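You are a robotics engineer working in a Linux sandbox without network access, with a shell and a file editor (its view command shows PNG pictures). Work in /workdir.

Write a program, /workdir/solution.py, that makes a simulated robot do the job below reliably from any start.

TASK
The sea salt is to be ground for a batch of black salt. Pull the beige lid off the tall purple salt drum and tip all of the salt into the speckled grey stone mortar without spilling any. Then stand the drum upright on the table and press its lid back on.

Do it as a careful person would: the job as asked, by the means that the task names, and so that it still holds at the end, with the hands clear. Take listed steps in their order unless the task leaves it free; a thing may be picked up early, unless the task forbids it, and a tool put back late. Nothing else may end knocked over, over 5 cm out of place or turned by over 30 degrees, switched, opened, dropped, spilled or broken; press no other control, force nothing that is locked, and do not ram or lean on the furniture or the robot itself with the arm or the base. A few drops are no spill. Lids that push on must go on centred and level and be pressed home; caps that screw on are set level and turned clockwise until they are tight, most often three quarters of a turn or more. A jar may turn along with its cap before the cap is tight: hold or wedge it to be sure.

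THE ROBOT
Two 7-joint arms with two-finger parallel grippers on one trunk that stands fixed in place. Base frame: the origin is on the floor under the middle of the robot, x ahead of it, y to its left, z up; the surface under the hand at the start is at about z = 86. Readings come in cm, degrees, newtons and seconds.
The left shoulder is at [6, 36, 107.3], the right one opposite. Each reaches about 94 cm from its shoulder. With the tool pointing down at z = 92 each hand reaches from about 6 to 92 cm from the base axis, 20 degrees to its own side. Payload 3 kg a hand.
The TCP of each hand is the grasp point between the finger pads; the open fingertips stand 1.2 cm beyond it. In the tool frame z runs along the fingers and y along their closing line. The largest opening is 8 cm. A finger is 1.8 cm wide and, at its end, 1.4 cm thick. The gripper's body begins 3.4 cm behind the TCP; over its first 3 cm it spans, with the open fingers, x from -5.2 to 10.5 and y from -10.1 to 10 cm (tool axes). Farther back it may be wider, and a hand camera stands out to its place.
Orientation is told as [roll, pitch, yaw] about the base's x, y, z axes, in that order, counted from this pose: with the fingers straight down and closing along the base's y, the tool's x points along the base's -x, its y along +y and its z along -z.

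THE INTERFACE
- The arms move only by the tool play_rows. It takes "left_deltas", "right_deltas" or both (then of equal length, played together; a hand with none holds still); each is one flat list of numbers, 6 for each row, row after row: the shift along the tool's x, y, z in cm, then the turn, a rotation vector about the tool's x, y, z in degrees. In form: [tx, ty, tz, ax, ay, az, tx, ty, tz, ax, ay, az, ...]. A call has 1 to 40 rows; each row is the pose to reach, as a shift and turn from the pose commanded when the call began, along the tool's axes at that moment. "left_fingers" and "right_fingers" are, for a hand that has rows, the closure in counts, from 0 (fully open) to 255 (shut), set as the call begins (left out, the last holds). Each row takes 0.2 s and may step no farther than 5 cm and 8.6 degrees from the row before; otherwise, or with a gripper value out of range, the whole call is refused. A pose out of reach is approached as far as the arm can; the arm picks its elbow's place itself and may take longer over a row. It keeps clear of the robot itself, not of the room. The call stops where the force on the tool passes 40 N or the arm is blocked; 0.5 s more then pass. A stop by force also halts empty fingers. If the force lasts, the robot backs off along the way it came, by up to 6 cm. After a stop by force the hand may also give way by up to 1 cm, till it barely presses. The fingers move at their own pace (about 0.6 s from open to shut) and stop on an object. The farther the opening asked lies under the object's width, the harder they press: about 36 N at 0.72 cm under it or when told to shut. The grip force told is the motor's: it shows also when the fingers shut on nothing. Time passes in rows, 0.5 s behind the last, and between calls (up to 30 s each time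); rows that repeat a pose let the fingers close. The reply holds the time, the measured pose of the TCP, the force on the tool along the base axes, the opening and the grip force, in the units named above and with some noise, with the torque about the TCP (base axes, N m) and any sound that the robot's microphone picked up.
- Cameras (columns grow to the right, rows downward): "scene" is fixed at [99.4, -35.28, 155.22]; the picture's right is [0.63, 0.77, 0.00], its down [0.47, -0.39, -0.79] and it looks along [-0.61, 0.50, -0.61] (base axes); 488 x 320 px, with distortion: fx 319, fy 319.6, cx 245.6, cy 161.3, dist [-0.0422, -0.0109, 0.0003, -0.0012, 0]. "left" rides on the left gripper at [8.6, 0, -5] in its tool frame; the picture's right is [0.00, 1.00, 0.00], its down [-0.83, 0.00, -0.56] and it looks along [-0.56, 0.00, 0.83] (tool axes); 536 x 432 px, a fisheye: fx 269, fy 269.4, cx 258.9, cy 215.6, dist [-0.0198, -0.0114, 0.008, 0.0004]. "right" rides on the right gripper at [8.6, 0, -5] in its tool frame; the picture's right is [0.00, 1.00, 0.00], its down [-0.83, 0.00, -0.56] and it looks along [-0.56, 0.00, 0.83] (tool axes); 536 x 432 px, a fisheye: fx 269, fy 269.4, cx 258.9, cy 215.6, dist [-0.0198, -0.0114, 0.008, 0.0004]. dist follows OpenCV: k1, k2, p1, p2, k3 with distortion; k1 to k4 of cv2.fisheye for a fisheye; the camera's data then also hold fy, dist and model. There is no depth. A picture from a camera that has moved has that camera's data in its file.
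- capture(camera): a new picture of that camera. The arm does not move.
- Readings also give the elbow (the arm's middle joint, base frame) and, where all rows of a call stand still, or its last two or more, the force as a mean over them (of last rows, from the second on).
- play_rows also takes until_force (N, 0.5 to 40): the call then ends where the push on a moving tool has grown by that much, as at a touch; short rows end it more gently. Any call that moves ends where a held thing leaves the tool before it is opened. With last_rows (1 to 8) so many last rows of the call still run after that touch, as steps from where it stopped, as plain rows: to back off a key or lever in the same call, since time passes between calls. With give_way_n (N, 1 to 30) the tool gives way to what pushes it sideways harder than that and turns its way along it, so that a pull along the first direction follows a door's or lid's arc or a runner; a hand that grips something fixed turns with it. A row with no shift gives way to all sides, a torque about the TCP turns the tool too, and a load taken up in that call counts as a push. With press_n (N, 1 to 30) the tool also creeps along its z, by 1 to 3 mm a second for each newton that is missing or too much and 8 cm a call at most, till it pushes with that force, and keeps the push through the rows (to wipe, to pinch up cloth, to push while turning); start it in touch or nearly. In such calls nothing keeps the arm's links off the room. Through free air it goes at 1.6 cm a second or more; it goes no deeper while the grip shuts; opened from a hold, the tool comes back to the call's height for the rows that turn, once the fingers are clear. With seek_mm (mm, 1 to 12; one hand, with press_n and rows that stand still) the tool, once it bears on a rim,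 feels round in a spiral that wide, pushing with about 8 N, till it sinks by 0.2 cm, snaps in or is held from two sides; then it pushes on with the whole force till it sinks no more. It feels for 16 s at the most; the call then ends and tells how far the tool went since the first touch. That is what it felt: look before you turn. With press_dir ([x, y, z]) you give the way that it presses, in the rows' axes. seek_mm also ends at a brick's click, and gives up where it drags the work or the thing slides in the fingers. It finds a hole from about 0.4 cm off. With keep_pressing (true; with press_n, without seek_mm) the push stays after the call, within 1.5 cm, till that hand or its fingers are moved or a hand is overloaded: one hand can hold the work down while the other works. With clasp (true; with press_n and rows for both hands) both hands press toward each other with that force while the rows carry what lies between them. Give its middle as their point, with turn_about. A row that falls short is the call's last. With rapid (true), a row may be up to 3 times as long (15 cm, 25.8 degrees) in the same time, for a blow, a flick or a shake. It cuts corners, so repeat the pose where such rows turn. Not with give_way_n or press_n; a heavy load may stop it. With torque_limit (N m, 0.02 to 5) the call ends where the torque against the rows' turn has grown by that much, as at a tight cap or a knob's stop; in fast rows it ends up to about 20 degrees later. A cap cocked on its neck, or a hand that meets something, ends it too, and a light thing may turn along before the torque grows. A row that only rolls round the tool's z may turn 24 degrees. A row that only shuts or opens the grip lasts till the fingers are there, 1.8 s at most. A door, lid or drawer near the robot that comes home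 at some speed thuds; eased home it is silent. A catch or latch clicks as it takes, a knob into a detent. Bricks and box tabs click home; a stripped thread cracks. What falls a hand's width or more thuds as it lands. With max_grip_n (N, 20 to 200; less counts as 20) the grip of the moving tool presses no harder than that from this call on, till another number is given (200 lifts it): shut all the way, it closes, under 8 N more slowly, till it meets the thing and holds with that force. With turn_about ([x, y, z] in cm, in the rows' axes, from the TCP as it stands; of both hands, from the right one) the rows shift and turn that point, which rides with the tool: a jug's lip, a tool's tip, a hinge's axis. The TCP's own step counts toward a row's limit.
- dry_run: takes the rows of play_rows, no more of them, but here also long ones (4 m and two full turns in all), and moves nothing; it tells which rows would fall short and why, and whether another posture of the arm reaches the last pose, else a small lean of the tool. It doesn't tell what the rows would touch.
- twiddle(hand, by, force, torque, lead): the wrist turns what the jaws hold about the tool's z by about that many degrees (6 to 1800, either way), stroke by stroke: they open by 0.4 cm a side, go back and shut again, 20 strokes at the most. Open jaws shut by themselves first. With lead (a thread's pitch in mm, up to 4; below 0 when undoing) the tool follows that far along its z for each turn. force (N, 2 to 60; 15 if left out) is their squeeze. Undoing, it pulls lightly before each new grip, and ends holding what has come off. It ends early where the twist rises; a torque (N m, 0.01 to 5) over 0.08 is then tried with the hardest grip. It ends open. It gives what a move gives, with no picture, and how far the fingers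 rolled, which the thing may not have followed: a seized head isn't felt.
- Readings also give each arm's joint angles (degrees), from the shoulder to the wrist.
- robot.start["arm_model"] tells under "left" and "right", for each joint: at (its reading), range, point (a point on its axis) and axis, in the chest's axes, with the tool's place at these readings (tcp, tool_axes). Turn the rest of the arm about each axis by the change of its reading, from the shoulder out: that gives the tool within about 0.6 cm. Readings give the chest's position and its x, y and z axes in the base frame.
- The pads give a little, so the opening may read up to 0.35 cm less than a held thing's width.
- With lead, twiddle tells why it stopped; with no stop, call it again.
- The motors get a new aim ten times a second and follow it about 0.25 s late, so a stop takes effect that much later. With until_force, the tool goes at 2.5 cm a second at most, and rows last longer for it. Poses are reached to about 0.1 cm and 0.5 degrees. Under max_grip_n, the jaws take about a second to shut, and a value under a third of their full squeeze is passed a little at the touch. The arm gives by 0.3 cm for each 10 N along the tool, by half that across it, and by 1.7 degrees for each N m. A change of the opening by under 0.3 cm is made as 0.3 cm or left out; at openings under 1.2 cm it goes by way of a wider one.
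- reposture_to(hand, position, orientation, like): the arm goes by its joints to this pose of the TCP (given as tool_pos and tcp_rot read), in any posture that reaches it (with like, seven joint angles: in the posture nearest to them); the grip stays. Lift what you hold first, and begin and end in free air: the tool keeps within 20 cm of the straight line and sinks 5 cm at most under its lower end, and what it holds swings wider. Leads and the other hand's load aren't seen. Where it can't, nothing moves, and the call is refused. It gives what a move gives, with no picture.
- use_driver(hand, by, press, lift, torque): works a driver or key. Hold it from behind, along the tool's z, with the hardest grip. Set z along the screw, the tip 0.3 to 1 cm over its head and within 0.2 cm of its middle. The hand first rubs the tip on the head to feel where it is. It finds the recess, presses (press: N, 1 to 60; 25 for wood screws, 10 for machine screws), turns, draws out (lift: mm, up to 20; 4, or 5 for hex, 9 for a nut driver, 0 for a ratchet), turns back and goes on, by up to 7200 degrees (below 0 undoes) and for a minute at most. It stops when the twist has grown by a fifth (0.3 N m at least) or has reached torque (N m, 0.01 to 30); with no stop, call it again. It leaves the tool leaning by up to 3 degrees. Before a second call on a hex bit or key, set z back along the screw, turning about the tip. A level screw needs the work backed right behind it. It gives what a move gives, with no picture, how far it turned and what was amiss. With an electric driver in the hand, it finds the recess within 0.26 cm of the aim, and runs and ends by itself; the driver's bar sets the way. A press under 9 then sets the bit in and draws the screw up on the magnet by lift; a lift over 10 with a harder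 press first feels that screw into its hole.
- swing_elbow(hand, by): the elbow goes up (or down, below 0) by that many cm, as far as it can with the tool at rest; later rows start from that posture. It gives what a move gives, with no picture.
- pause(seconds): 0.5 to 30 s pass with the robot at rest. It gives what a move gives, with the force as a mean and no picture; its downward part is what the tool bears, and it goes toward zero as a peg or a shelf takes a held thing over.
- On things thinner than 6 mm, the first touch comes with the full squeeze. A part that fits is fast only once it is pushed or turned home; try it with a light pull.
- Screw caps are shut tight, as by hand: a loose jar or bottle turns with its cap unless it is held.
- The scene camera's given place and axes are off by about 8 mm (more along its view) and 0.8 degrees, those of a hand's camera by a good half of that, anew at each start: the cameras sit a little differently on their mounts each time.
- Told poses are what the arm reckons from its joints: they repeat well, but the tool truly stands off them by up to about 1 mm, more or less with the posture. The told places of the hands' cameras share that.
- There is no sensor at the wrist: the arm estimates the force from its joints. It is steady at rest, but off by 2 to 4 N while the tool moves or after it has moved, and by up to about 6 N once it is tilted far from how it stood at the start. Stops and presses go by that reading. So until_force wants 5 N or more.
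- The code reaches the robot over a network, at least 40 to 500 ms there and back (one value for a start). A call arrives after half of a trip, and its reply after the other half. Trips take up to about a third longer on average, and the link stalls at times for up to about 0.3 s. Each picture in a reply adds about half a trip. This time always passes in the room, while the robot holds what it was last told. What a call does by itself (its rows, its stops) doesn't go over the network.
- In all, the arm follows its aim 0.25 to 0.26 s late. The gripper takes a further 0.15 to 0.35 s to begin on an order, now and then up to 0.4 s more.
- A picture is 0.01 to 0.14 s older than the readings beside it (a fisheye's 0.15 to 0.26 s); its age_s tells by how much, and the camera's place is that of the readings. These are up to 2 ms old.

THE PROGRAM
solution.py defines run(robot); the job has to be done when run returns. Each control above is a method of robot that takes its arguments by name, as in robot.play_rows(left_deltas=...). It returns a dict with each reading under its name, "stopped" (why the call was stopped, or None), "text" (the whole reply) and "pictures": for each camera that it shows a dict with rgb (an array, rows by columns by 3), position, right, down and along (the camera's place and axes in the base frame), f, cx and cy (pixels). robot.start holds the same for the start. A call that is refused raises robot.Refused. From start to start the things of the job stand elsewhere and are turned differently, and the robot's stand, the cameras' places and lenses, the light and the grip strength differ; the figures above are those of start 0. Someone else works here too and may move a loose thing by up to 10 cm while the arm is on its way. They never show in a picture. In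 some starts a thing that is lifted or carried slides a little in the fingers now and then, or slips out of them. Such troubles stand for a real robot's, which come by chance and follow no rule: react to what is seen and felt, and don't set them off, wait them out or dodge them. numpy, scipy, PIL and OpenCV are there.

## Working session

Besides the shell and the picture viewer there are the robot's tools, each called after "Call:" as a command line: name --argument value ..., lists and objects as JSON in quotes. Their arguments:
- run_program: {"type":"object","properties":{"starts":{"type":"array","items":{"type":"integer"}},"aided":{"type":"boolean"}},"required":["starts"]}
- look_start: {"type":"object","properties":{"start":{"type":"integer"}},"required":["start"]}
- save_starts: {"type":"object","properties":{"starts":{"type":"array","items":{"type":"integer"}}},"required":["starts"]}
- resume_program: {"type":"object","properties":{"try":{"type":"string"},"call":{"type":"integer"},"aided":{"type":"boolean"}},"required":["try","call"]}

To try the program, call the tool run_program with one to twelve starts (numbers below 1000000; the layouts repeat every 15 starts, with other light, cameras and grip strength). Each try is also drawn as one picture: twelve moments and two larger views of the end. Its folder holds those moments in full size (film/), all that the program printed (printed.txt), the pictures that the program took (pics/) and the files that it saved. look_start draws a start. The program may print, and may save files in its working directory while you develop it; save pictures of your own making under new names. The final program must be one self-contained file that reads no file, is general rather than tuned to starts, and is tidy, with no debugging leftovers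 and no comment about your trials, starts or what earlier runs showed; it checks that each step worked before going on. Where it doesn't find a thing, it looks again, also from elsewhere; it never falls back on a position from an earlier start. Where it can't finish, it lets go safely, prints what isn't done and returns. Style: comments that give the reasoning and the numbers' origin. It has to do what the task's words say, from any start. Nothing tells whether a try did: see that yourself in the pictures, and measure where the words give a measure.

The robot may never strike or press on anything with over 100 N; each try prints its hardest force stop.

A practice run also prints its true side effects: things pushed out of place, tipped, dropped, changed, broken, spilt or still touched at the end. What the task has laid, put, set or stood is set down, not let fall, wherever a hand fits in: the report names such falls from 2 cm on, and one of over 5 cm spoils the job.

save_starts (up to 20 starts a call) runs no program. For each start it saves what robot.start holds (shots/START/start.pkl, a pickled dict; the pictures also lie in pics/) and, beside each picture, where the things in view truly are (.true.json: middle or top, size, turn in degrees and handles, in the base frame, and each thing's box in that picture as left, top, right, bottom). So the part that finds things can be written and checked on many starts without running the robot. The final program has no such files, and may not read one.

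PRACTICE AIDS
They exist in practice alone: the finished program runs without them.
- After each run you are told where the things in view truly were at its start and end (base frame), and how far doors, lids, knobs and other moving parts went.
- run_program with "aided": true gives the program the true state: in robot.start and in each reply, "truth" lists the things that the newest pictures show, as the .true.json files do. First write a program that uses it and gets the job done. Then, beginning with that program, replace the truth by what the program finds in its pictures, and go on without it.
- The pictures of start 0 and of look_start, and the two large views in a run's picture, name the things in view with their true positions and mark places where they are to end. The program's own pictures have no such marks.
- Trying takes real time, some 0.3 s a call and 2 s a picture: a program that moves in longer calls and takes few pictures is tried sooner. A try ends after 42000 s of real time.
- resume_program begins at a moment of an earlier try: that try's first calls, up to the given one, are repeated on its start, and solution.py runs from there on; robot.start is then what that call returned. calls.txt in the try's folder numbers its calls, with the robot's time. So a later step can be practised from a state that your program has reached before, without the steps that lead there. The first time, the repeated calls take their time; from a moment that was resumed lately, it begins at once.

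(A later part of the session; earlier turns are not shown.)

View /workdir/ov_scene.png

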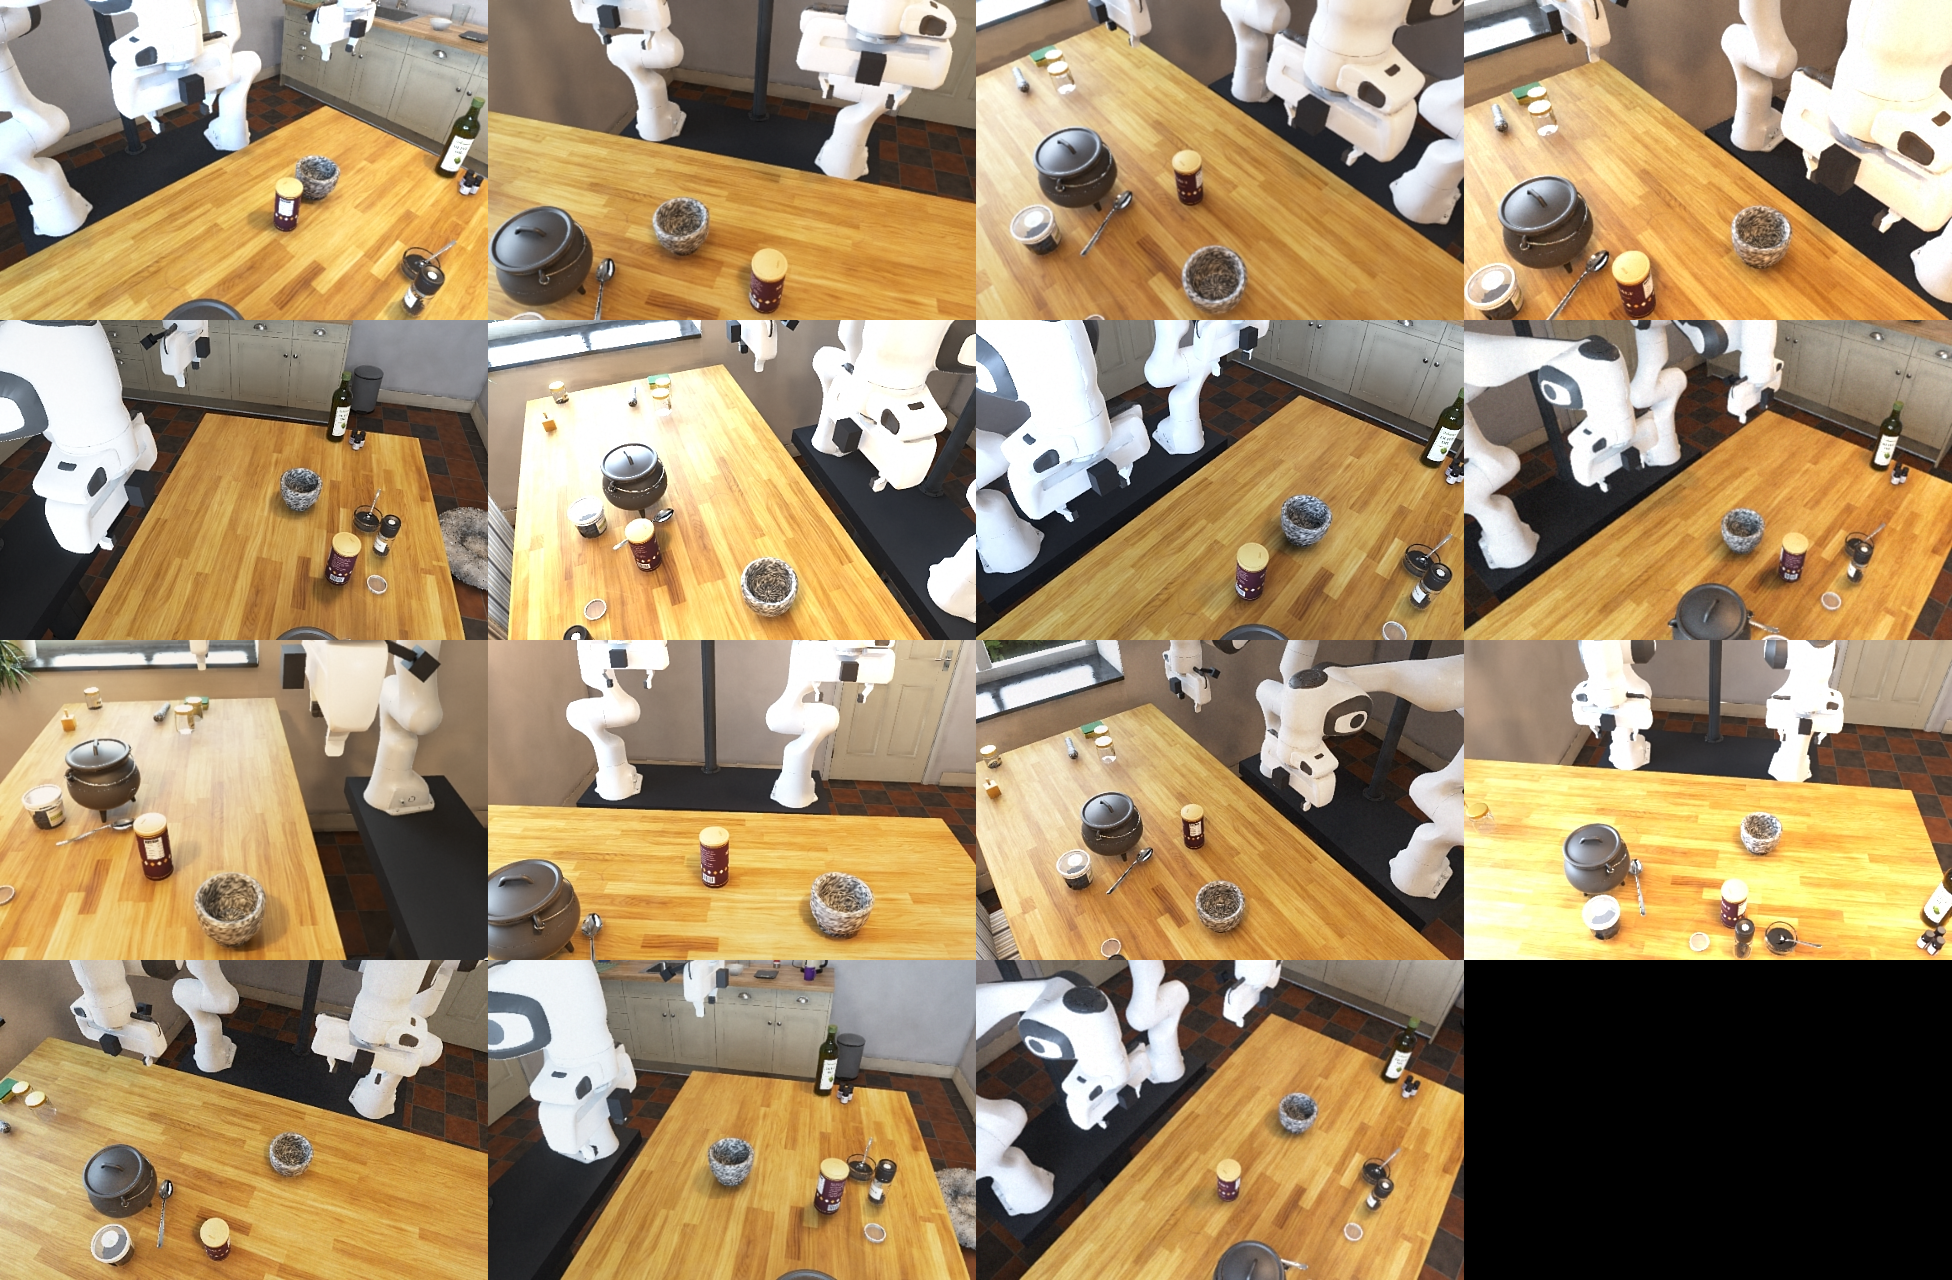

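View /workdir/ov_left.png

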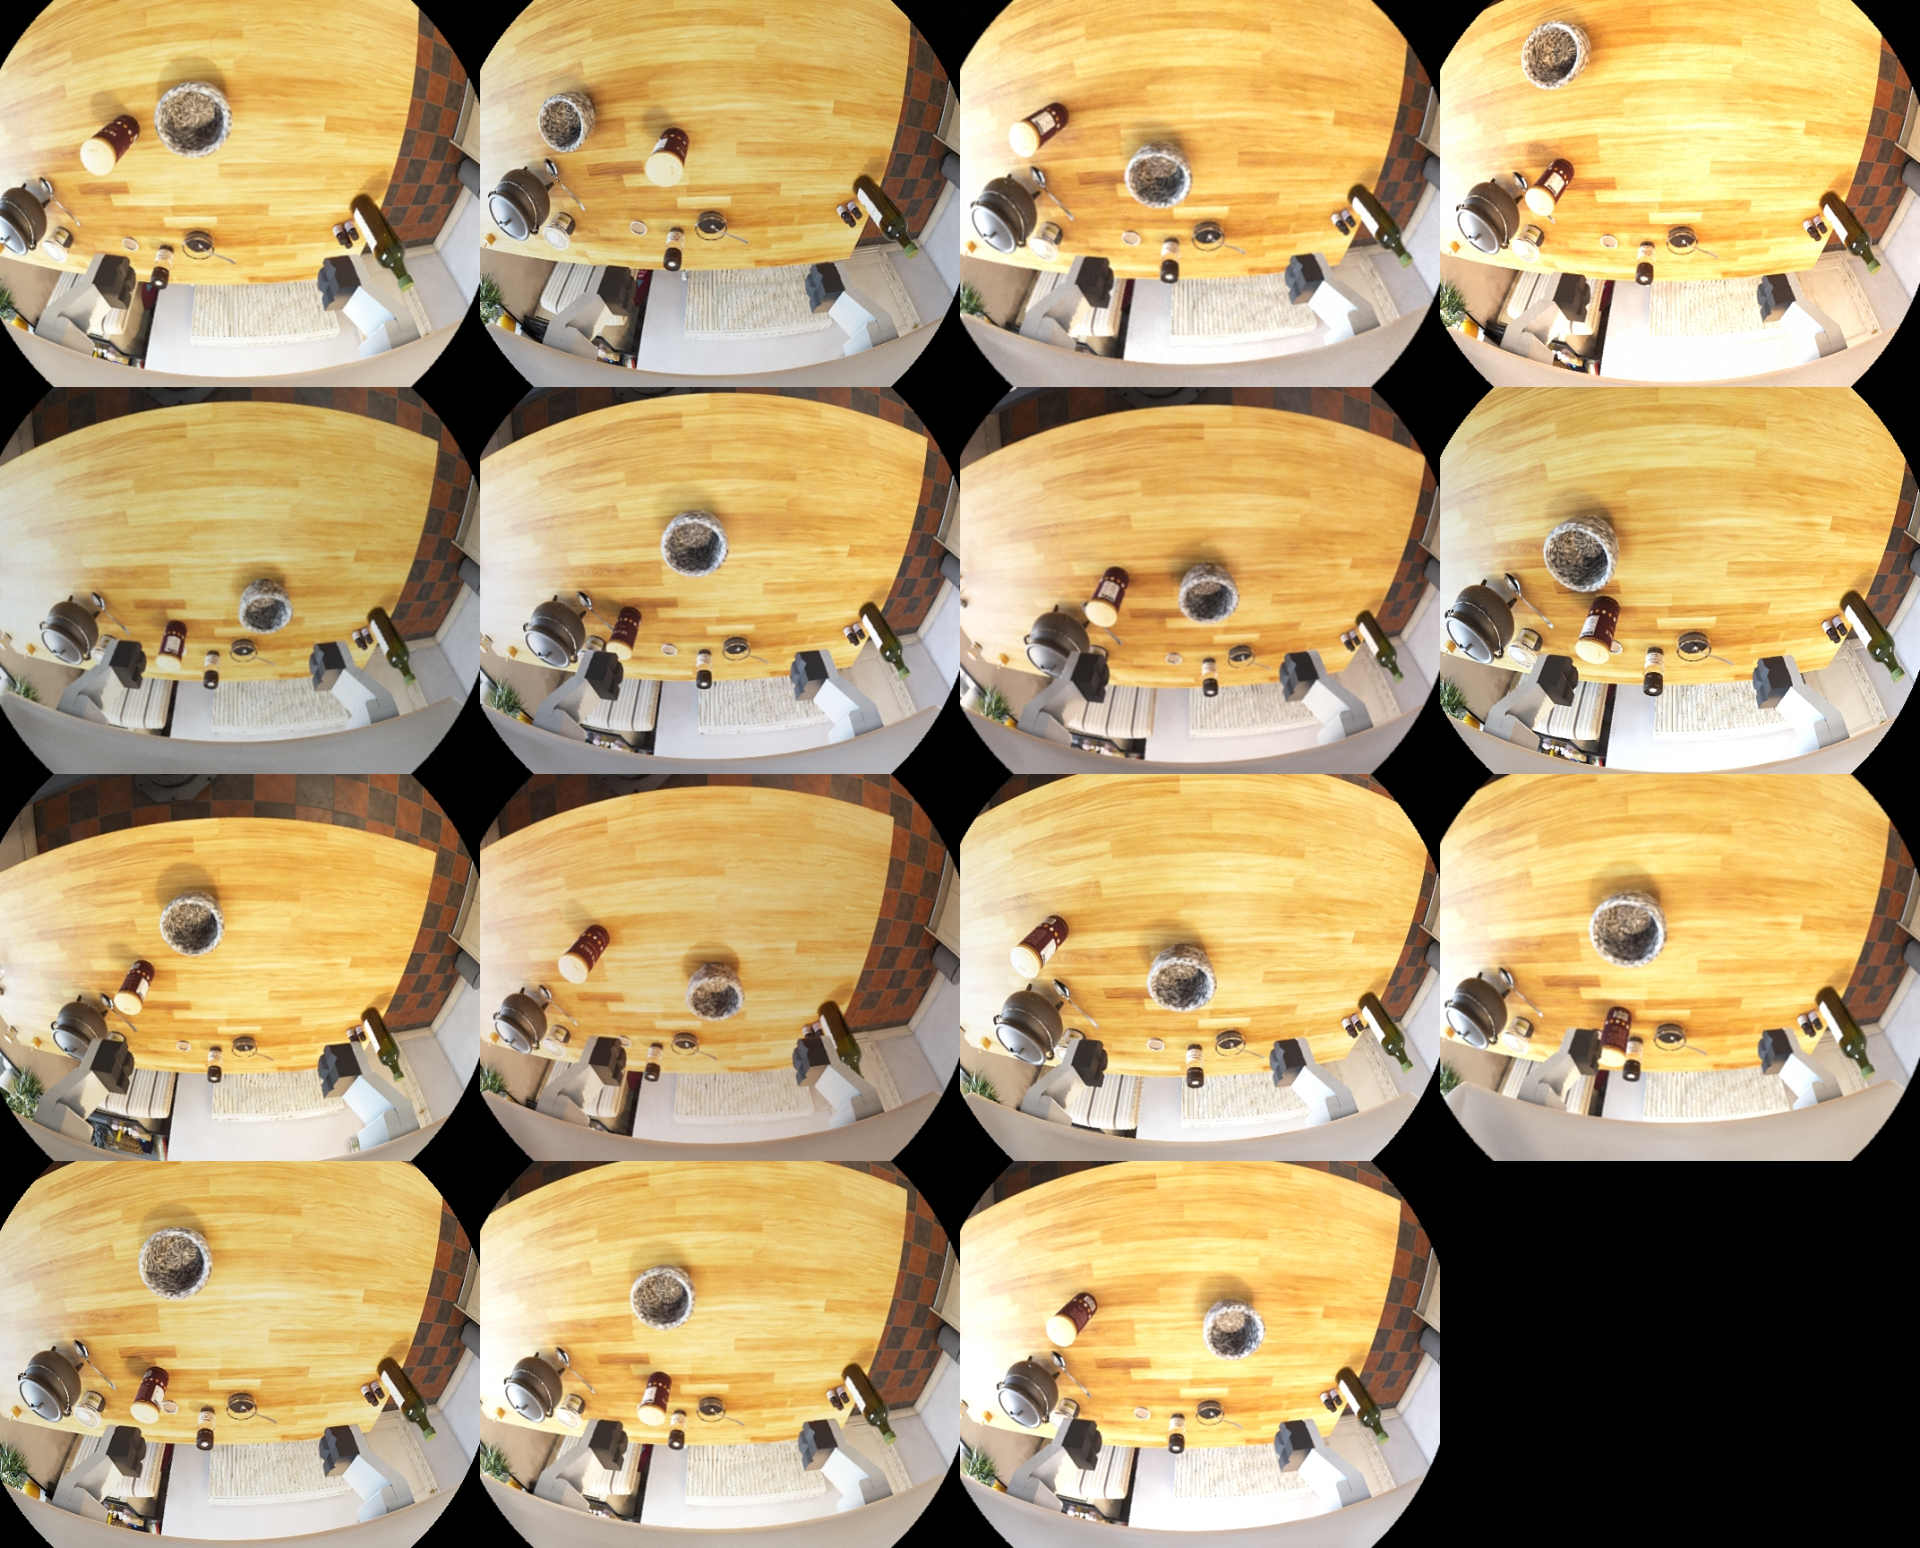

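View /workdir/ov_right.png

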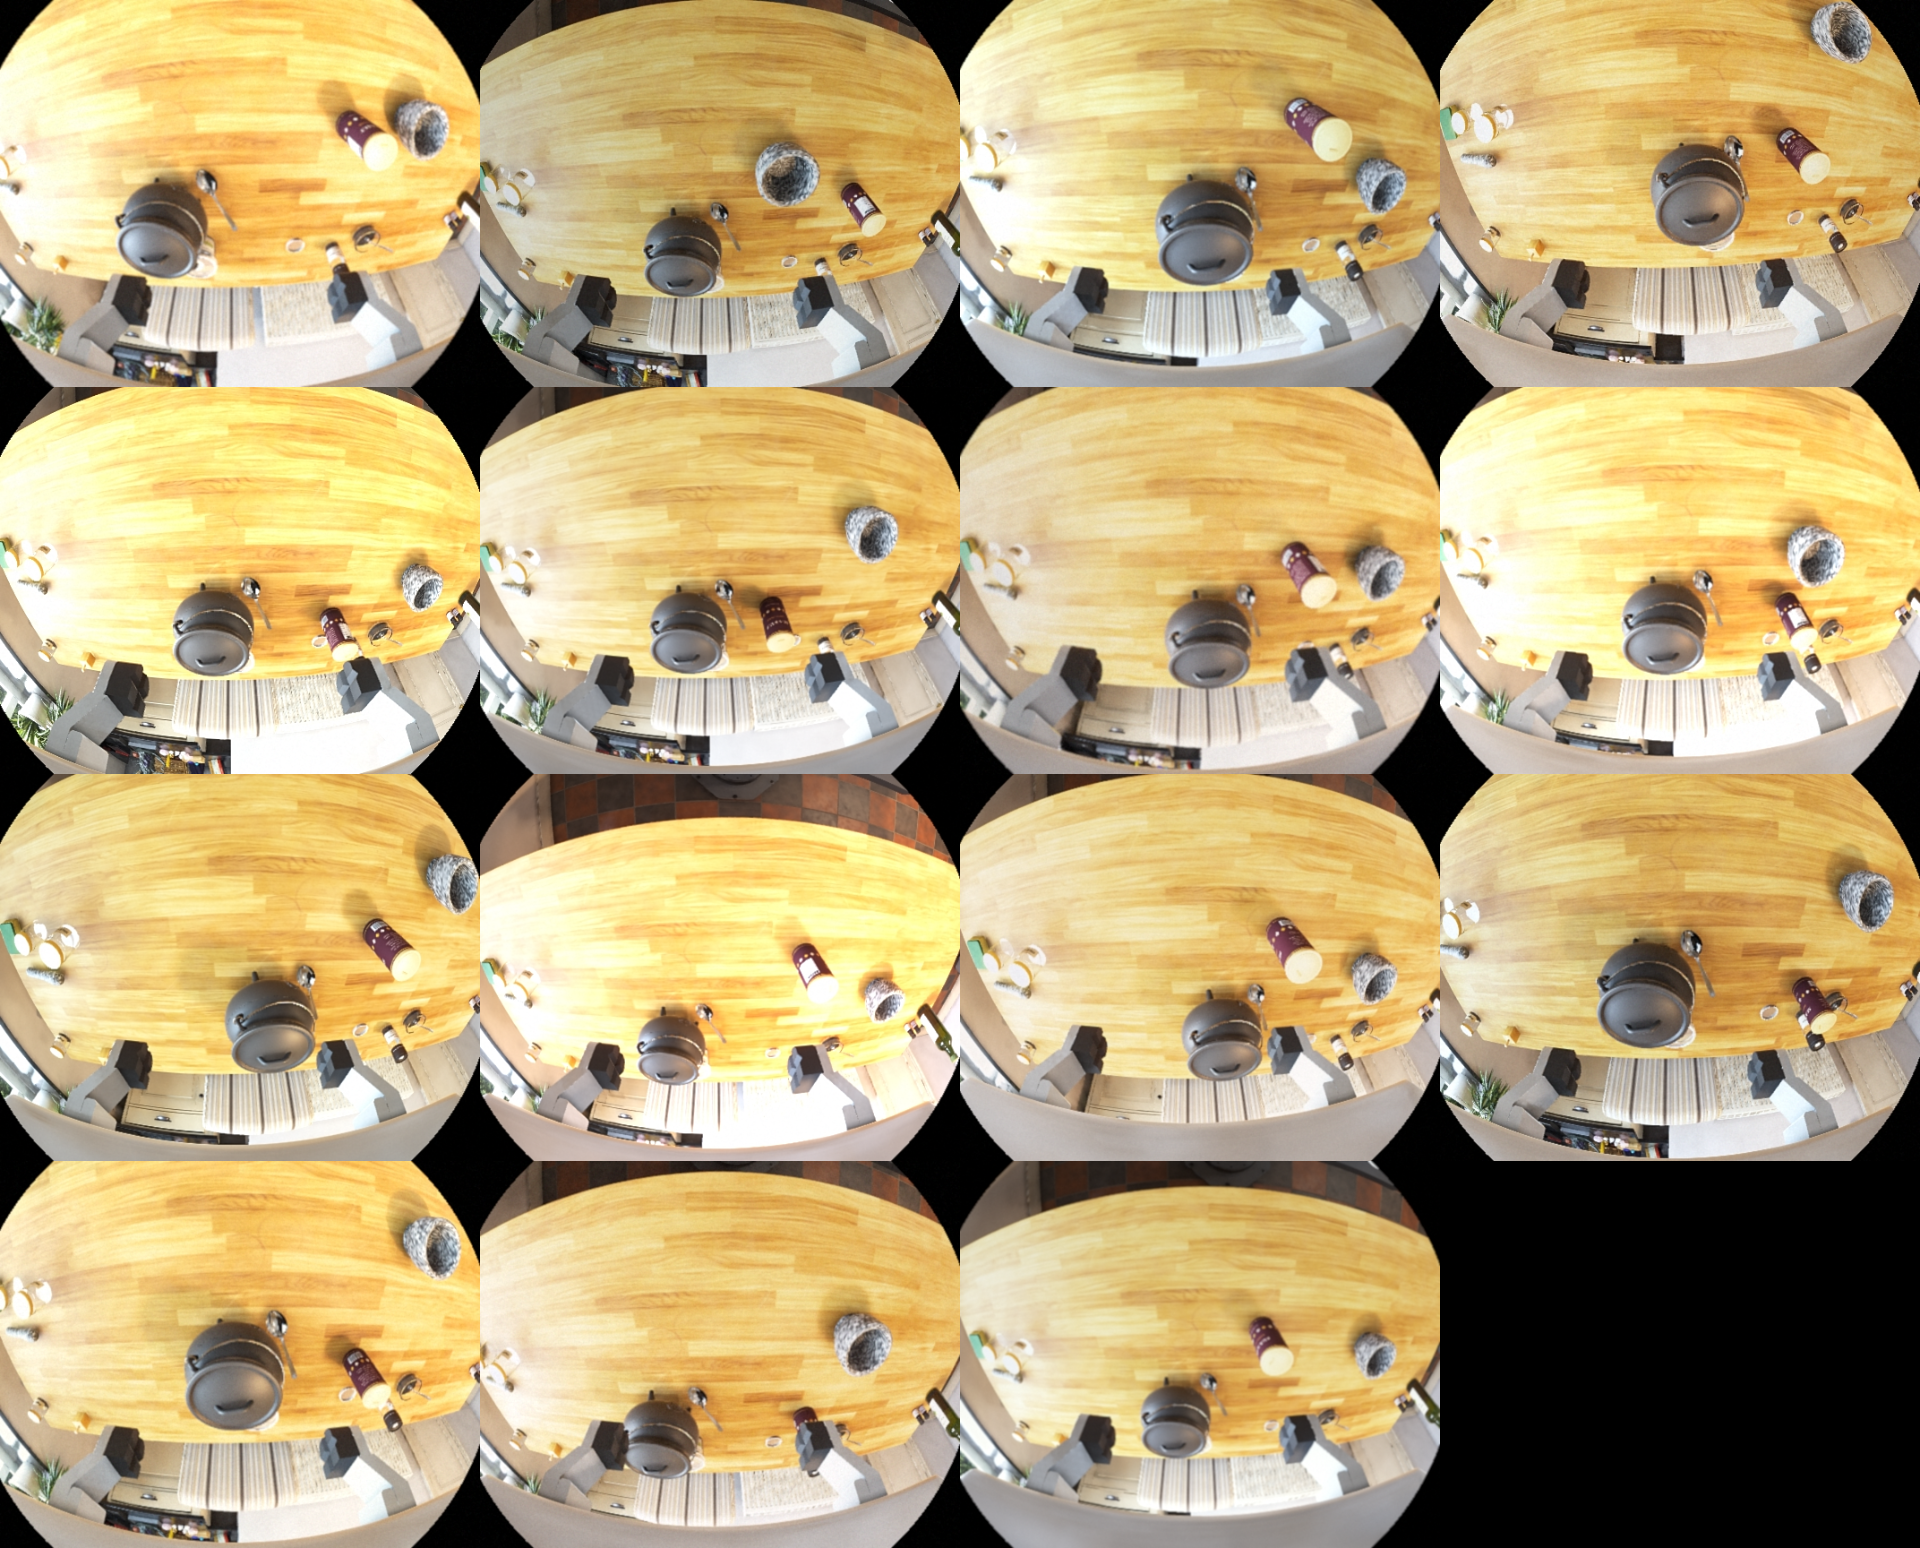

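```bash
cd /workdir; cat > geo.py <<'E'
import numpy as np,cv2,pickle,json
from scipy.spatial.transform import Rotation as Ro
R0=np.diag([-1.,1,-1])
def rpy2R(r): return Ro.from_euler('xyz',r,degrees=True).as_matrix()@R0
def R2rpy(R): return Ro.from_matrix(R@R0.T).as_euler('xyz',degrees=True)
def project(cam,P):
    P=np.atleast_2d(np.asarray(P,float))-np.asarray(cam['position'])
    x,y,z=P@np.asarray(cam['right']),P@np.asarray(cam['down']),P@np.asarray(cam['along'])
    k=cam['dist']
    if cam['model']=='fisheye':
        r=np.hypot(x,y)+1e-12; t=np.arctan2(r,z); td=t*(1+k[0]*t**2+k[1]*t**4+k[2]*t**6+k[3]*t**8)
        a,b=x/r*td,y/r*td
    else:
        a,b=x/z,y/z; r2=a*a+b*b; s=1+k[0]*r2+k[1]*r2**2+k[4]*r2**3
        a,b=a*s+2*k[2]*a*b+k[3]*(r2+2*a*a),b*s+k[2]*(r2+2*b*b)+2*k[3]*a*b
    return np.c_[cam['f']*a+cam['cx'],cam['fy']*b+cam['cy']]
def load(s): return pickle.load(open(f'/workdir/shots/{s}/start.pkl','rb'))
def truth(s):
    th={}
    for c in ['scene','left','right']:
        for t in json.load(open(f'/workdir/shots/{s}/pics/000_{c}.true.json'))['things']: th[t['name']]=t
    return th
E
cat > v1.py <<'E'
from geo import *
out=[]
for s,h in [(8,'left'),(13,'right'),(0,'right'),(1,'left')]:
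    d=load(s);cam=d['pictures']['scene'];p=np.array(d[h+'_tool_pos']);R=rpy2R(d[h+'_tcp_rot'])
    c=project(cam,p+R@[0,0,-8])[0];Z=3
    x0,y0=int(c[0]-100),int(c[1]-100)
    im=cv2.warpAffine(cam['rgb'][...,::-1].copy(),np.array([[Z,0,-x0*Z],[0,Z,-y0*Z]],float),(200*Z,200*Z),flags=cv2.INTER_CUBIC)
    for x in range(-10,11,5):
        for z in range(-20,1,5):
            q=(project(cam,p+R@[x,0,z])[0]-[x0,y0])*Z
            cv2.circle(im,tuple(int(v) for v in q),2,(0,0,255),-1)
    out.append(im)
cv2.imwrite('v.png',np.vstack([np.hstack(out[:2]),np.hstack(out[2:])]))
E
python3 v1.py
```

```text
(no output)
```

View /workdir/v.png

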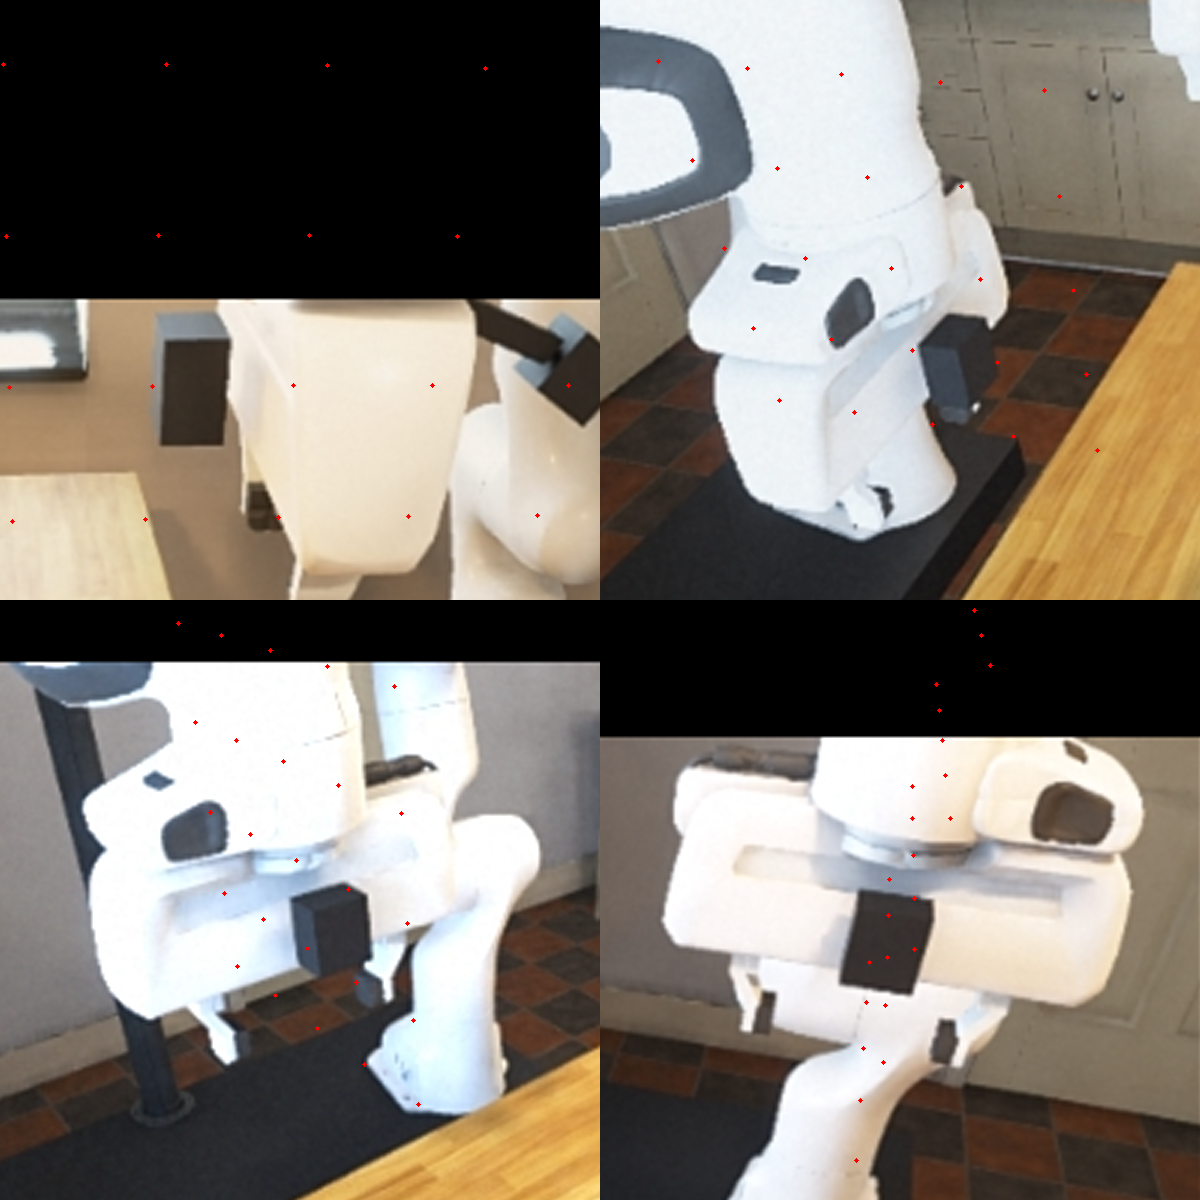

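```bash
cd /workdir; cat > xlib.py <<'E'
import numpy as np, cv2, pickle, time
from scipy.spatial.transform import Rotation as Ro
R0=np.diag([-1.,1,-1])
def rpy2R(r): return Ro.from_euler('xyz',r,degrees=True).as_matrix()@R0
def R2rpy(R): return Ro.from_matrix(R@R0.T).as_euler('xyz',degrees=True)
def toolR(z,x):
    z=np.array(z,float);z/=np.linalg.norm(z);x=np.array(x,float);x-=z*(x@z);x/=np.linalg.norm(x)
    return np.c_[x,np.cross(z,x),z]
def rot(ax,deg): 
    ax=np.array(ax,float);return Ro.from_rotvec(ax/np.linalg.norm(ax)*np.radians(deg)).as_matrix()
class X:
    def __init__(s,robot):
        s.r=robot;s.last=robot.start;s.log=[]
        s.cmd={h:s.pose(h) for h in('left','right')}
    def pose(s,h): return np.array(s.last[h+'_tool_pos']),rpy2R(s.last[h+'_tcp_rot'])
    def q(s,h): return np.array(s.last[h+'_joint angles'])
    def note(s,r,tag=''):
        if 'left_tool_pos' in r: s.last=r
        s.log.append((tag,r));return r
    def rows(s,h,poses):
        p0,R0_=s.cmd[h];o=[]
        for p,R in poses: o+=list(R0_.T@(p-p0))+list(np.degrees(Ro.from_matrix(R0_.T@R).as_rotvec()))
        return [float(v) for v in o]
    def line(s,a,b,step=3,turn=6):
        rv=Ro.from_matrix(b[1]@a[1].T).as_rotvec()
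        n=max(1,int(np.ceil(max(np.linalg.norm(b[0]-a[0])/step,np.degrees(np.linalg.norm(rv))/turn))))
        return [(a[0]+(b[0]-a[0])*k/n,Ro.from_rotvec(rv*k/n).as_matrix()@a[1]) for k in range(1,n+1)]
    def play(s,h,poses,fingers=None,**kw):
        for i in range(0,len(poses),40):
            part=poses[i:i+40];a={h+'_deltas':s.rows(h,part)}
            if fingers is not None:a[h+'_fingers']=int(fingers)
            r=s.note(s.r.play_rows(**a,**kw),'play '+h)
            s.cmd[h]=part[-1]
            if r['stopped'] or kw.get('press_n') or np.linalg.norm(s.pose(h)[0]-part[-1][0])>1.0:
                s.cmd[h]=s.pose(h);print('  stopped:',r['stopped']);break
        return r
    def go(s,h,p=None,R=None,step=3,turn=6,**kw):
        p=s.cmd[h][0] if p is None else np.array(p,float);R=s.cmd[h][1] if R is None else R
        return s.play(h,s.line(s.cmd[h],(p,R),step,turn),**kw)
    def repost(s,h,p,R,like=None):
        a={} if like is None else {'like':[float(v) for v in like]}
        r=s.note(s.r.reposture_to(hand=h,position=[float(v) for v in p],orientation=[float(v) for v in R2rpy(R)],**a),'repost')
        s.cmd[h]=(np.array(p,float),R);return r
    def cap(s,c,tag=''): return s.note(s.r.capture(camera=c),'cap '+c+' '+tag)
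    def show(s,h,tag=''):
        r=s.last;print(tag,h,'t',r['t'],r[h+'_tool_pos'],r[h+'_tcp_rot'],'q',r[h+'_joint angles'],'F',r[h+'_contact_force'],'T',r[h+'_ft_torque'],'gap',r[h+'_finger_gap'],r[h+'_grasp_force'],r['stopped'])
    def save(s): pickle.dump(s.log,open('log.pkl','wb'))
E
cat > e1.py <<'E'
def run(robot):
    x=X(robot)
    try:
        r=x.go('left',[55,30,125]);print(r['text']);print(list(r.keys()),list(r['pictures']))
        d=robot.dry_run(left_deltas=[0,0,0,0,-60,0, -60,0,0,0,-60,0]);print(d)
        d=robot.dry_run(left_deltas=[0,0,0,0,-30,0]);print(d)
        # right camera looks along +y, at the left hand
        x.go('right',[55,-5,125],toolR([0,0.83,-0.56],[0,-.56,-0.83]) @ np.eye(3) if 0 else rot([0,0,1],0)@R0)
        x.show('right')
        R=rot([1,0,0],56)@rot([0,0,1],90)@R0
        x.go('right',[55,-5,122],rot([0,0,1],90)@R0);x.show('right')
        x.go('right',[55,-5,122],R);x.show('right')
        r=x.cap('right');print(r['text']);print(list(r.keys()))
        x.go('left',[55,20,115]);x.show('left');x.cap('right')
        x.go('left',[55,20,115],rot([0,0,1],90)@R0);x.show('left');x.cap('right')
        x.cap('scene')
    finally: x.save()
E
cat xlib.py e1.py > solution.py
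```

```text
(no output)
```

Call:
run_program --starts '[0]'

```text
start 0: the program ran to its end; ended at 16 s after 12 calls; force stops 0; side effects: none; picture: runs/002_start0/film.png
truly, at the start (base frame, cm): salt drum middle [60.8, 11.5, 92.8], turned -99.0 degrees; mortar middle [57.4, 27.7, 90.5], turned -119.0 degrees; oak table top [71.2, -13.6, 86.0], turned -89.0 degrees; cauldron handle middle [75.5, -23.8, 99.3], turned to -0.0 degrees (shut 0.0, open 207.0); salt drum lid middle [60.8, 11.5, 99.6], turned -99.0 degrees; cauldron lid middle [79.6, -27.5, 104.0], turned -78.0 degrees; iron cauldron middle [79.6, -27.5, 94.3], turned -132.0 degrees
truly, at the end (base frame, cm): salt drum middle [60.8, 11.5, 92.8], turned -99.0 degrees; mortar middle [57.4, 27.7, 90.5], turned -119.0 degrees; oak table top [71.2, -13.6, 86.0], turned -89.0 degrees; salt drum lid middle [60.8, 11.5, 99.6], turned -99.0 degrees; cauldron handle middle [75.5, -23.8, 99.3], turned to -0.0 degrees (shut 0.0, open 207.0); cauldron lid middle [79.6, -27.5, 104.0], turned -78.0 degrees; iron cauldron middle [79.6, -27.5, 94.3], turned -132.0 degrees; tablespoon middle [80.3, -16.3, 86.9], turned -158.0 degrees
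truly, parts that move: cauldron handle turns from 0 (shut) to 207 (open) degrees: -0 at the start, -0 to -0 on the way, -0 at the end
t: 1.1
left_tool_pos: [54.96, 29.93, 125.03]
left_tcp_rot: [0.1, 0.0, 0.0]
left_contact_force: [-1.4, 1.1, 0.7]
left_ft_torque: [-0.03, -0.14, -0.09]
left_finger_gap: 8.02
left_grasp_force: 0.0
left_joint angles: [3.6, -11.7, 3.1, 105.2, 0.6, 86.4, 6.6]
left_elbow: [7.69, 35.5, 139.87]
right_tool_pos: [55.68, -12.77, 126.86]
right_tcp_rot: [0.0, 0.0, 0.0]
right_contact_force: [-0.3, 0.3, -0.3]
right_ft_torque: [-0.02, -0.06, -0.02]
right_finger_gap: 8.02
right_grasp_force: 0.0
right_joint angles: [19.5, -0.9, 5.5, 90.5, 0.1, 90.4, 25.0]
right_elbow: [13.0, -32.69, 139.0]
left joints allow a turn about the tool's z of: [220.0, -110.0]
chest position: [-0.01, 0.0, 107.3]
chest axes: [[1.0, 0.0, 0.0001], [0.0, 1.0, 0.0], [-0.0001, 0.0, 1.0]]
['stopped', 'text', 't', 'left_tool_pos', 'left_tcp_rot', 'left_contact_force', 'left_ft_torque', 'left_finger_gap', 'left_grasp_force', 'left_joint angles', 'left_elbow', 'right_tool_pos', 'right_tcp_rot', 'right_contact_force', 'right_ft_torque', 'right_finger_gap', 'right_grasp_force', 'right_joint angles', 'right_elbow', "left joints allow a turn about the tool's z of", 'chest position', 'chest axes', 'pictures'] []
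{'stopped': None, 'text': 'left hand would fall short: row 2 (row 2: the arm is stretched; short by 17.9 cm and 0.0 degrees; no clear posture reaches the last pose from here)', 'left hand would fall short': 'row 2 (row 2: the arm is stretched; short by 17.9 cm and 0.0 degrees; no clear posture reaches the last pose from here)', 'pictures': {}}
{'stopped': None, 'text': 'every row is in reach', 'every row is in reach': '', 'pictures': {}}
 right t 2.8 [54.97, -4.93, 125.07] [-0.1, 0.0, -0.1] q [23.4, 4.5, 9.5, 86.5, -0.8, 89.1, 33.0] F [0.9, -0.3, -0.3] T [0.02, -0.14, 0.09] gap 8.02 0.0 None
 right t 6.5 [54.94, -5.01, 122.01] [0.0, -0.1, 90.0] q [20.6, 3.5, 12.2, 92.4, -0.6, 84.2, -57.2] F [-0.8, 0.6, -0.7] T [0.06, -0.15, 0.15] gap 8.02 0.1 None
 right t 9.3 [55.01, -4.95, 122.04] [-0.3, -56.2, 90.0] q [17.0, -8.0, 2.6, 117.9, 61.8, 63.0, -97.1] F [-1.0, -0.8, -0.1] T [0.0, -0.2, 0.15] gap 8.02 0.1 None
taken
['stopped', 'text', 'taken', 'pictures']
 left t 11.5 [54.94, 19.97, 114.99] [0.0, 0.0, 0.0] q [8.0, -8.4, 9.6, 116.3, 1.4, 71.9, 17.0] F [-2.4, 1.8, -1.2] T [0.06, -0.18, 0.08] gap 8.02 0.1 None
 left t 15.6 [54.95, 20.0, 114.99] [0.1, -0.3, 90.1] q [2.5, -8.5, 14.8, 116.2, 2.0, 72.1, 106.6] F [0.5, 0.9, -0.3] T [0.13, 0.1, 0.1] gap 8.02 0.1 None
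```

```bash
cd /workdir; ls -R runs/002_start0 | head -40; cat runs/002_start0/calls.txt; cat > v2.py <<'E'
from geo import *
import sys
log=pickle.load(open('runs/002_start0/log.pkl','rb'))
out=[];last=None
for tag,r in log:
    if 'left_tool_pos' in r:last=r
    if 'right' in r['pictures']:
        cam=r['pictures']['right'];p=np.array(last['left_tool_pos']);R=rpy2R(last['left_tcp_rot']);Z=2
        im=cv2.resize(cam['rgb'][...,::-1],None,fx=Z,fy=Z,interpolation=cv2.INTER_CUBIC)
        ax=0 if abs(last['left_tcp_rot'][2])<45 else 1
        for x in range(-10,11,5):
            for z in range(-25,1,5):
                v=np.array([0,0,z],float);v[ax]=x
                q=(project(cam,p+R@v)[0]+.5)*Z-.5
                cv2.circle(im,tuple(int(round(v)) for v in q),2,(0,0,255),-1)
        out.append(im)
cv2.imwrite('v.png',np.hstack(out[1:]))
E
python3 v2.py
```

```text
runs/002_start0:
calls.txt
film
film.png
log.pkl
pics
printed.txt
solution.py

runs/002_start0/film:
00_0s.png
01_0s.png
02_7s.png
03_7s.png
04_7s.png
05_12s.png
06_12s.png
07_16s.png
08_16s.png
09_16s.png
10_16s.png
11_16s.png

runs/002_start0/pics:
000_left.json
000_left.png
000_right.json
000_right.png
000_scene.json
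000_scene.png
008_right.json
008_right.png
010_right.json
010_right.png
013_right.json
013_right.png
014_scene.json
014_scene.png
1 1.1 s play_rows
2 1.3 s dry_run
3 1.5 s dry_run
4 2.8 s play_rows
5 6.5 s play_rows
6 9.3 s play_rows
7 9.5 s capture
8 11.5 s play_rows
9 11.7 s capture
10 15.6 s play_rows
11 15.8 s capture
12 16.1 s capture
```

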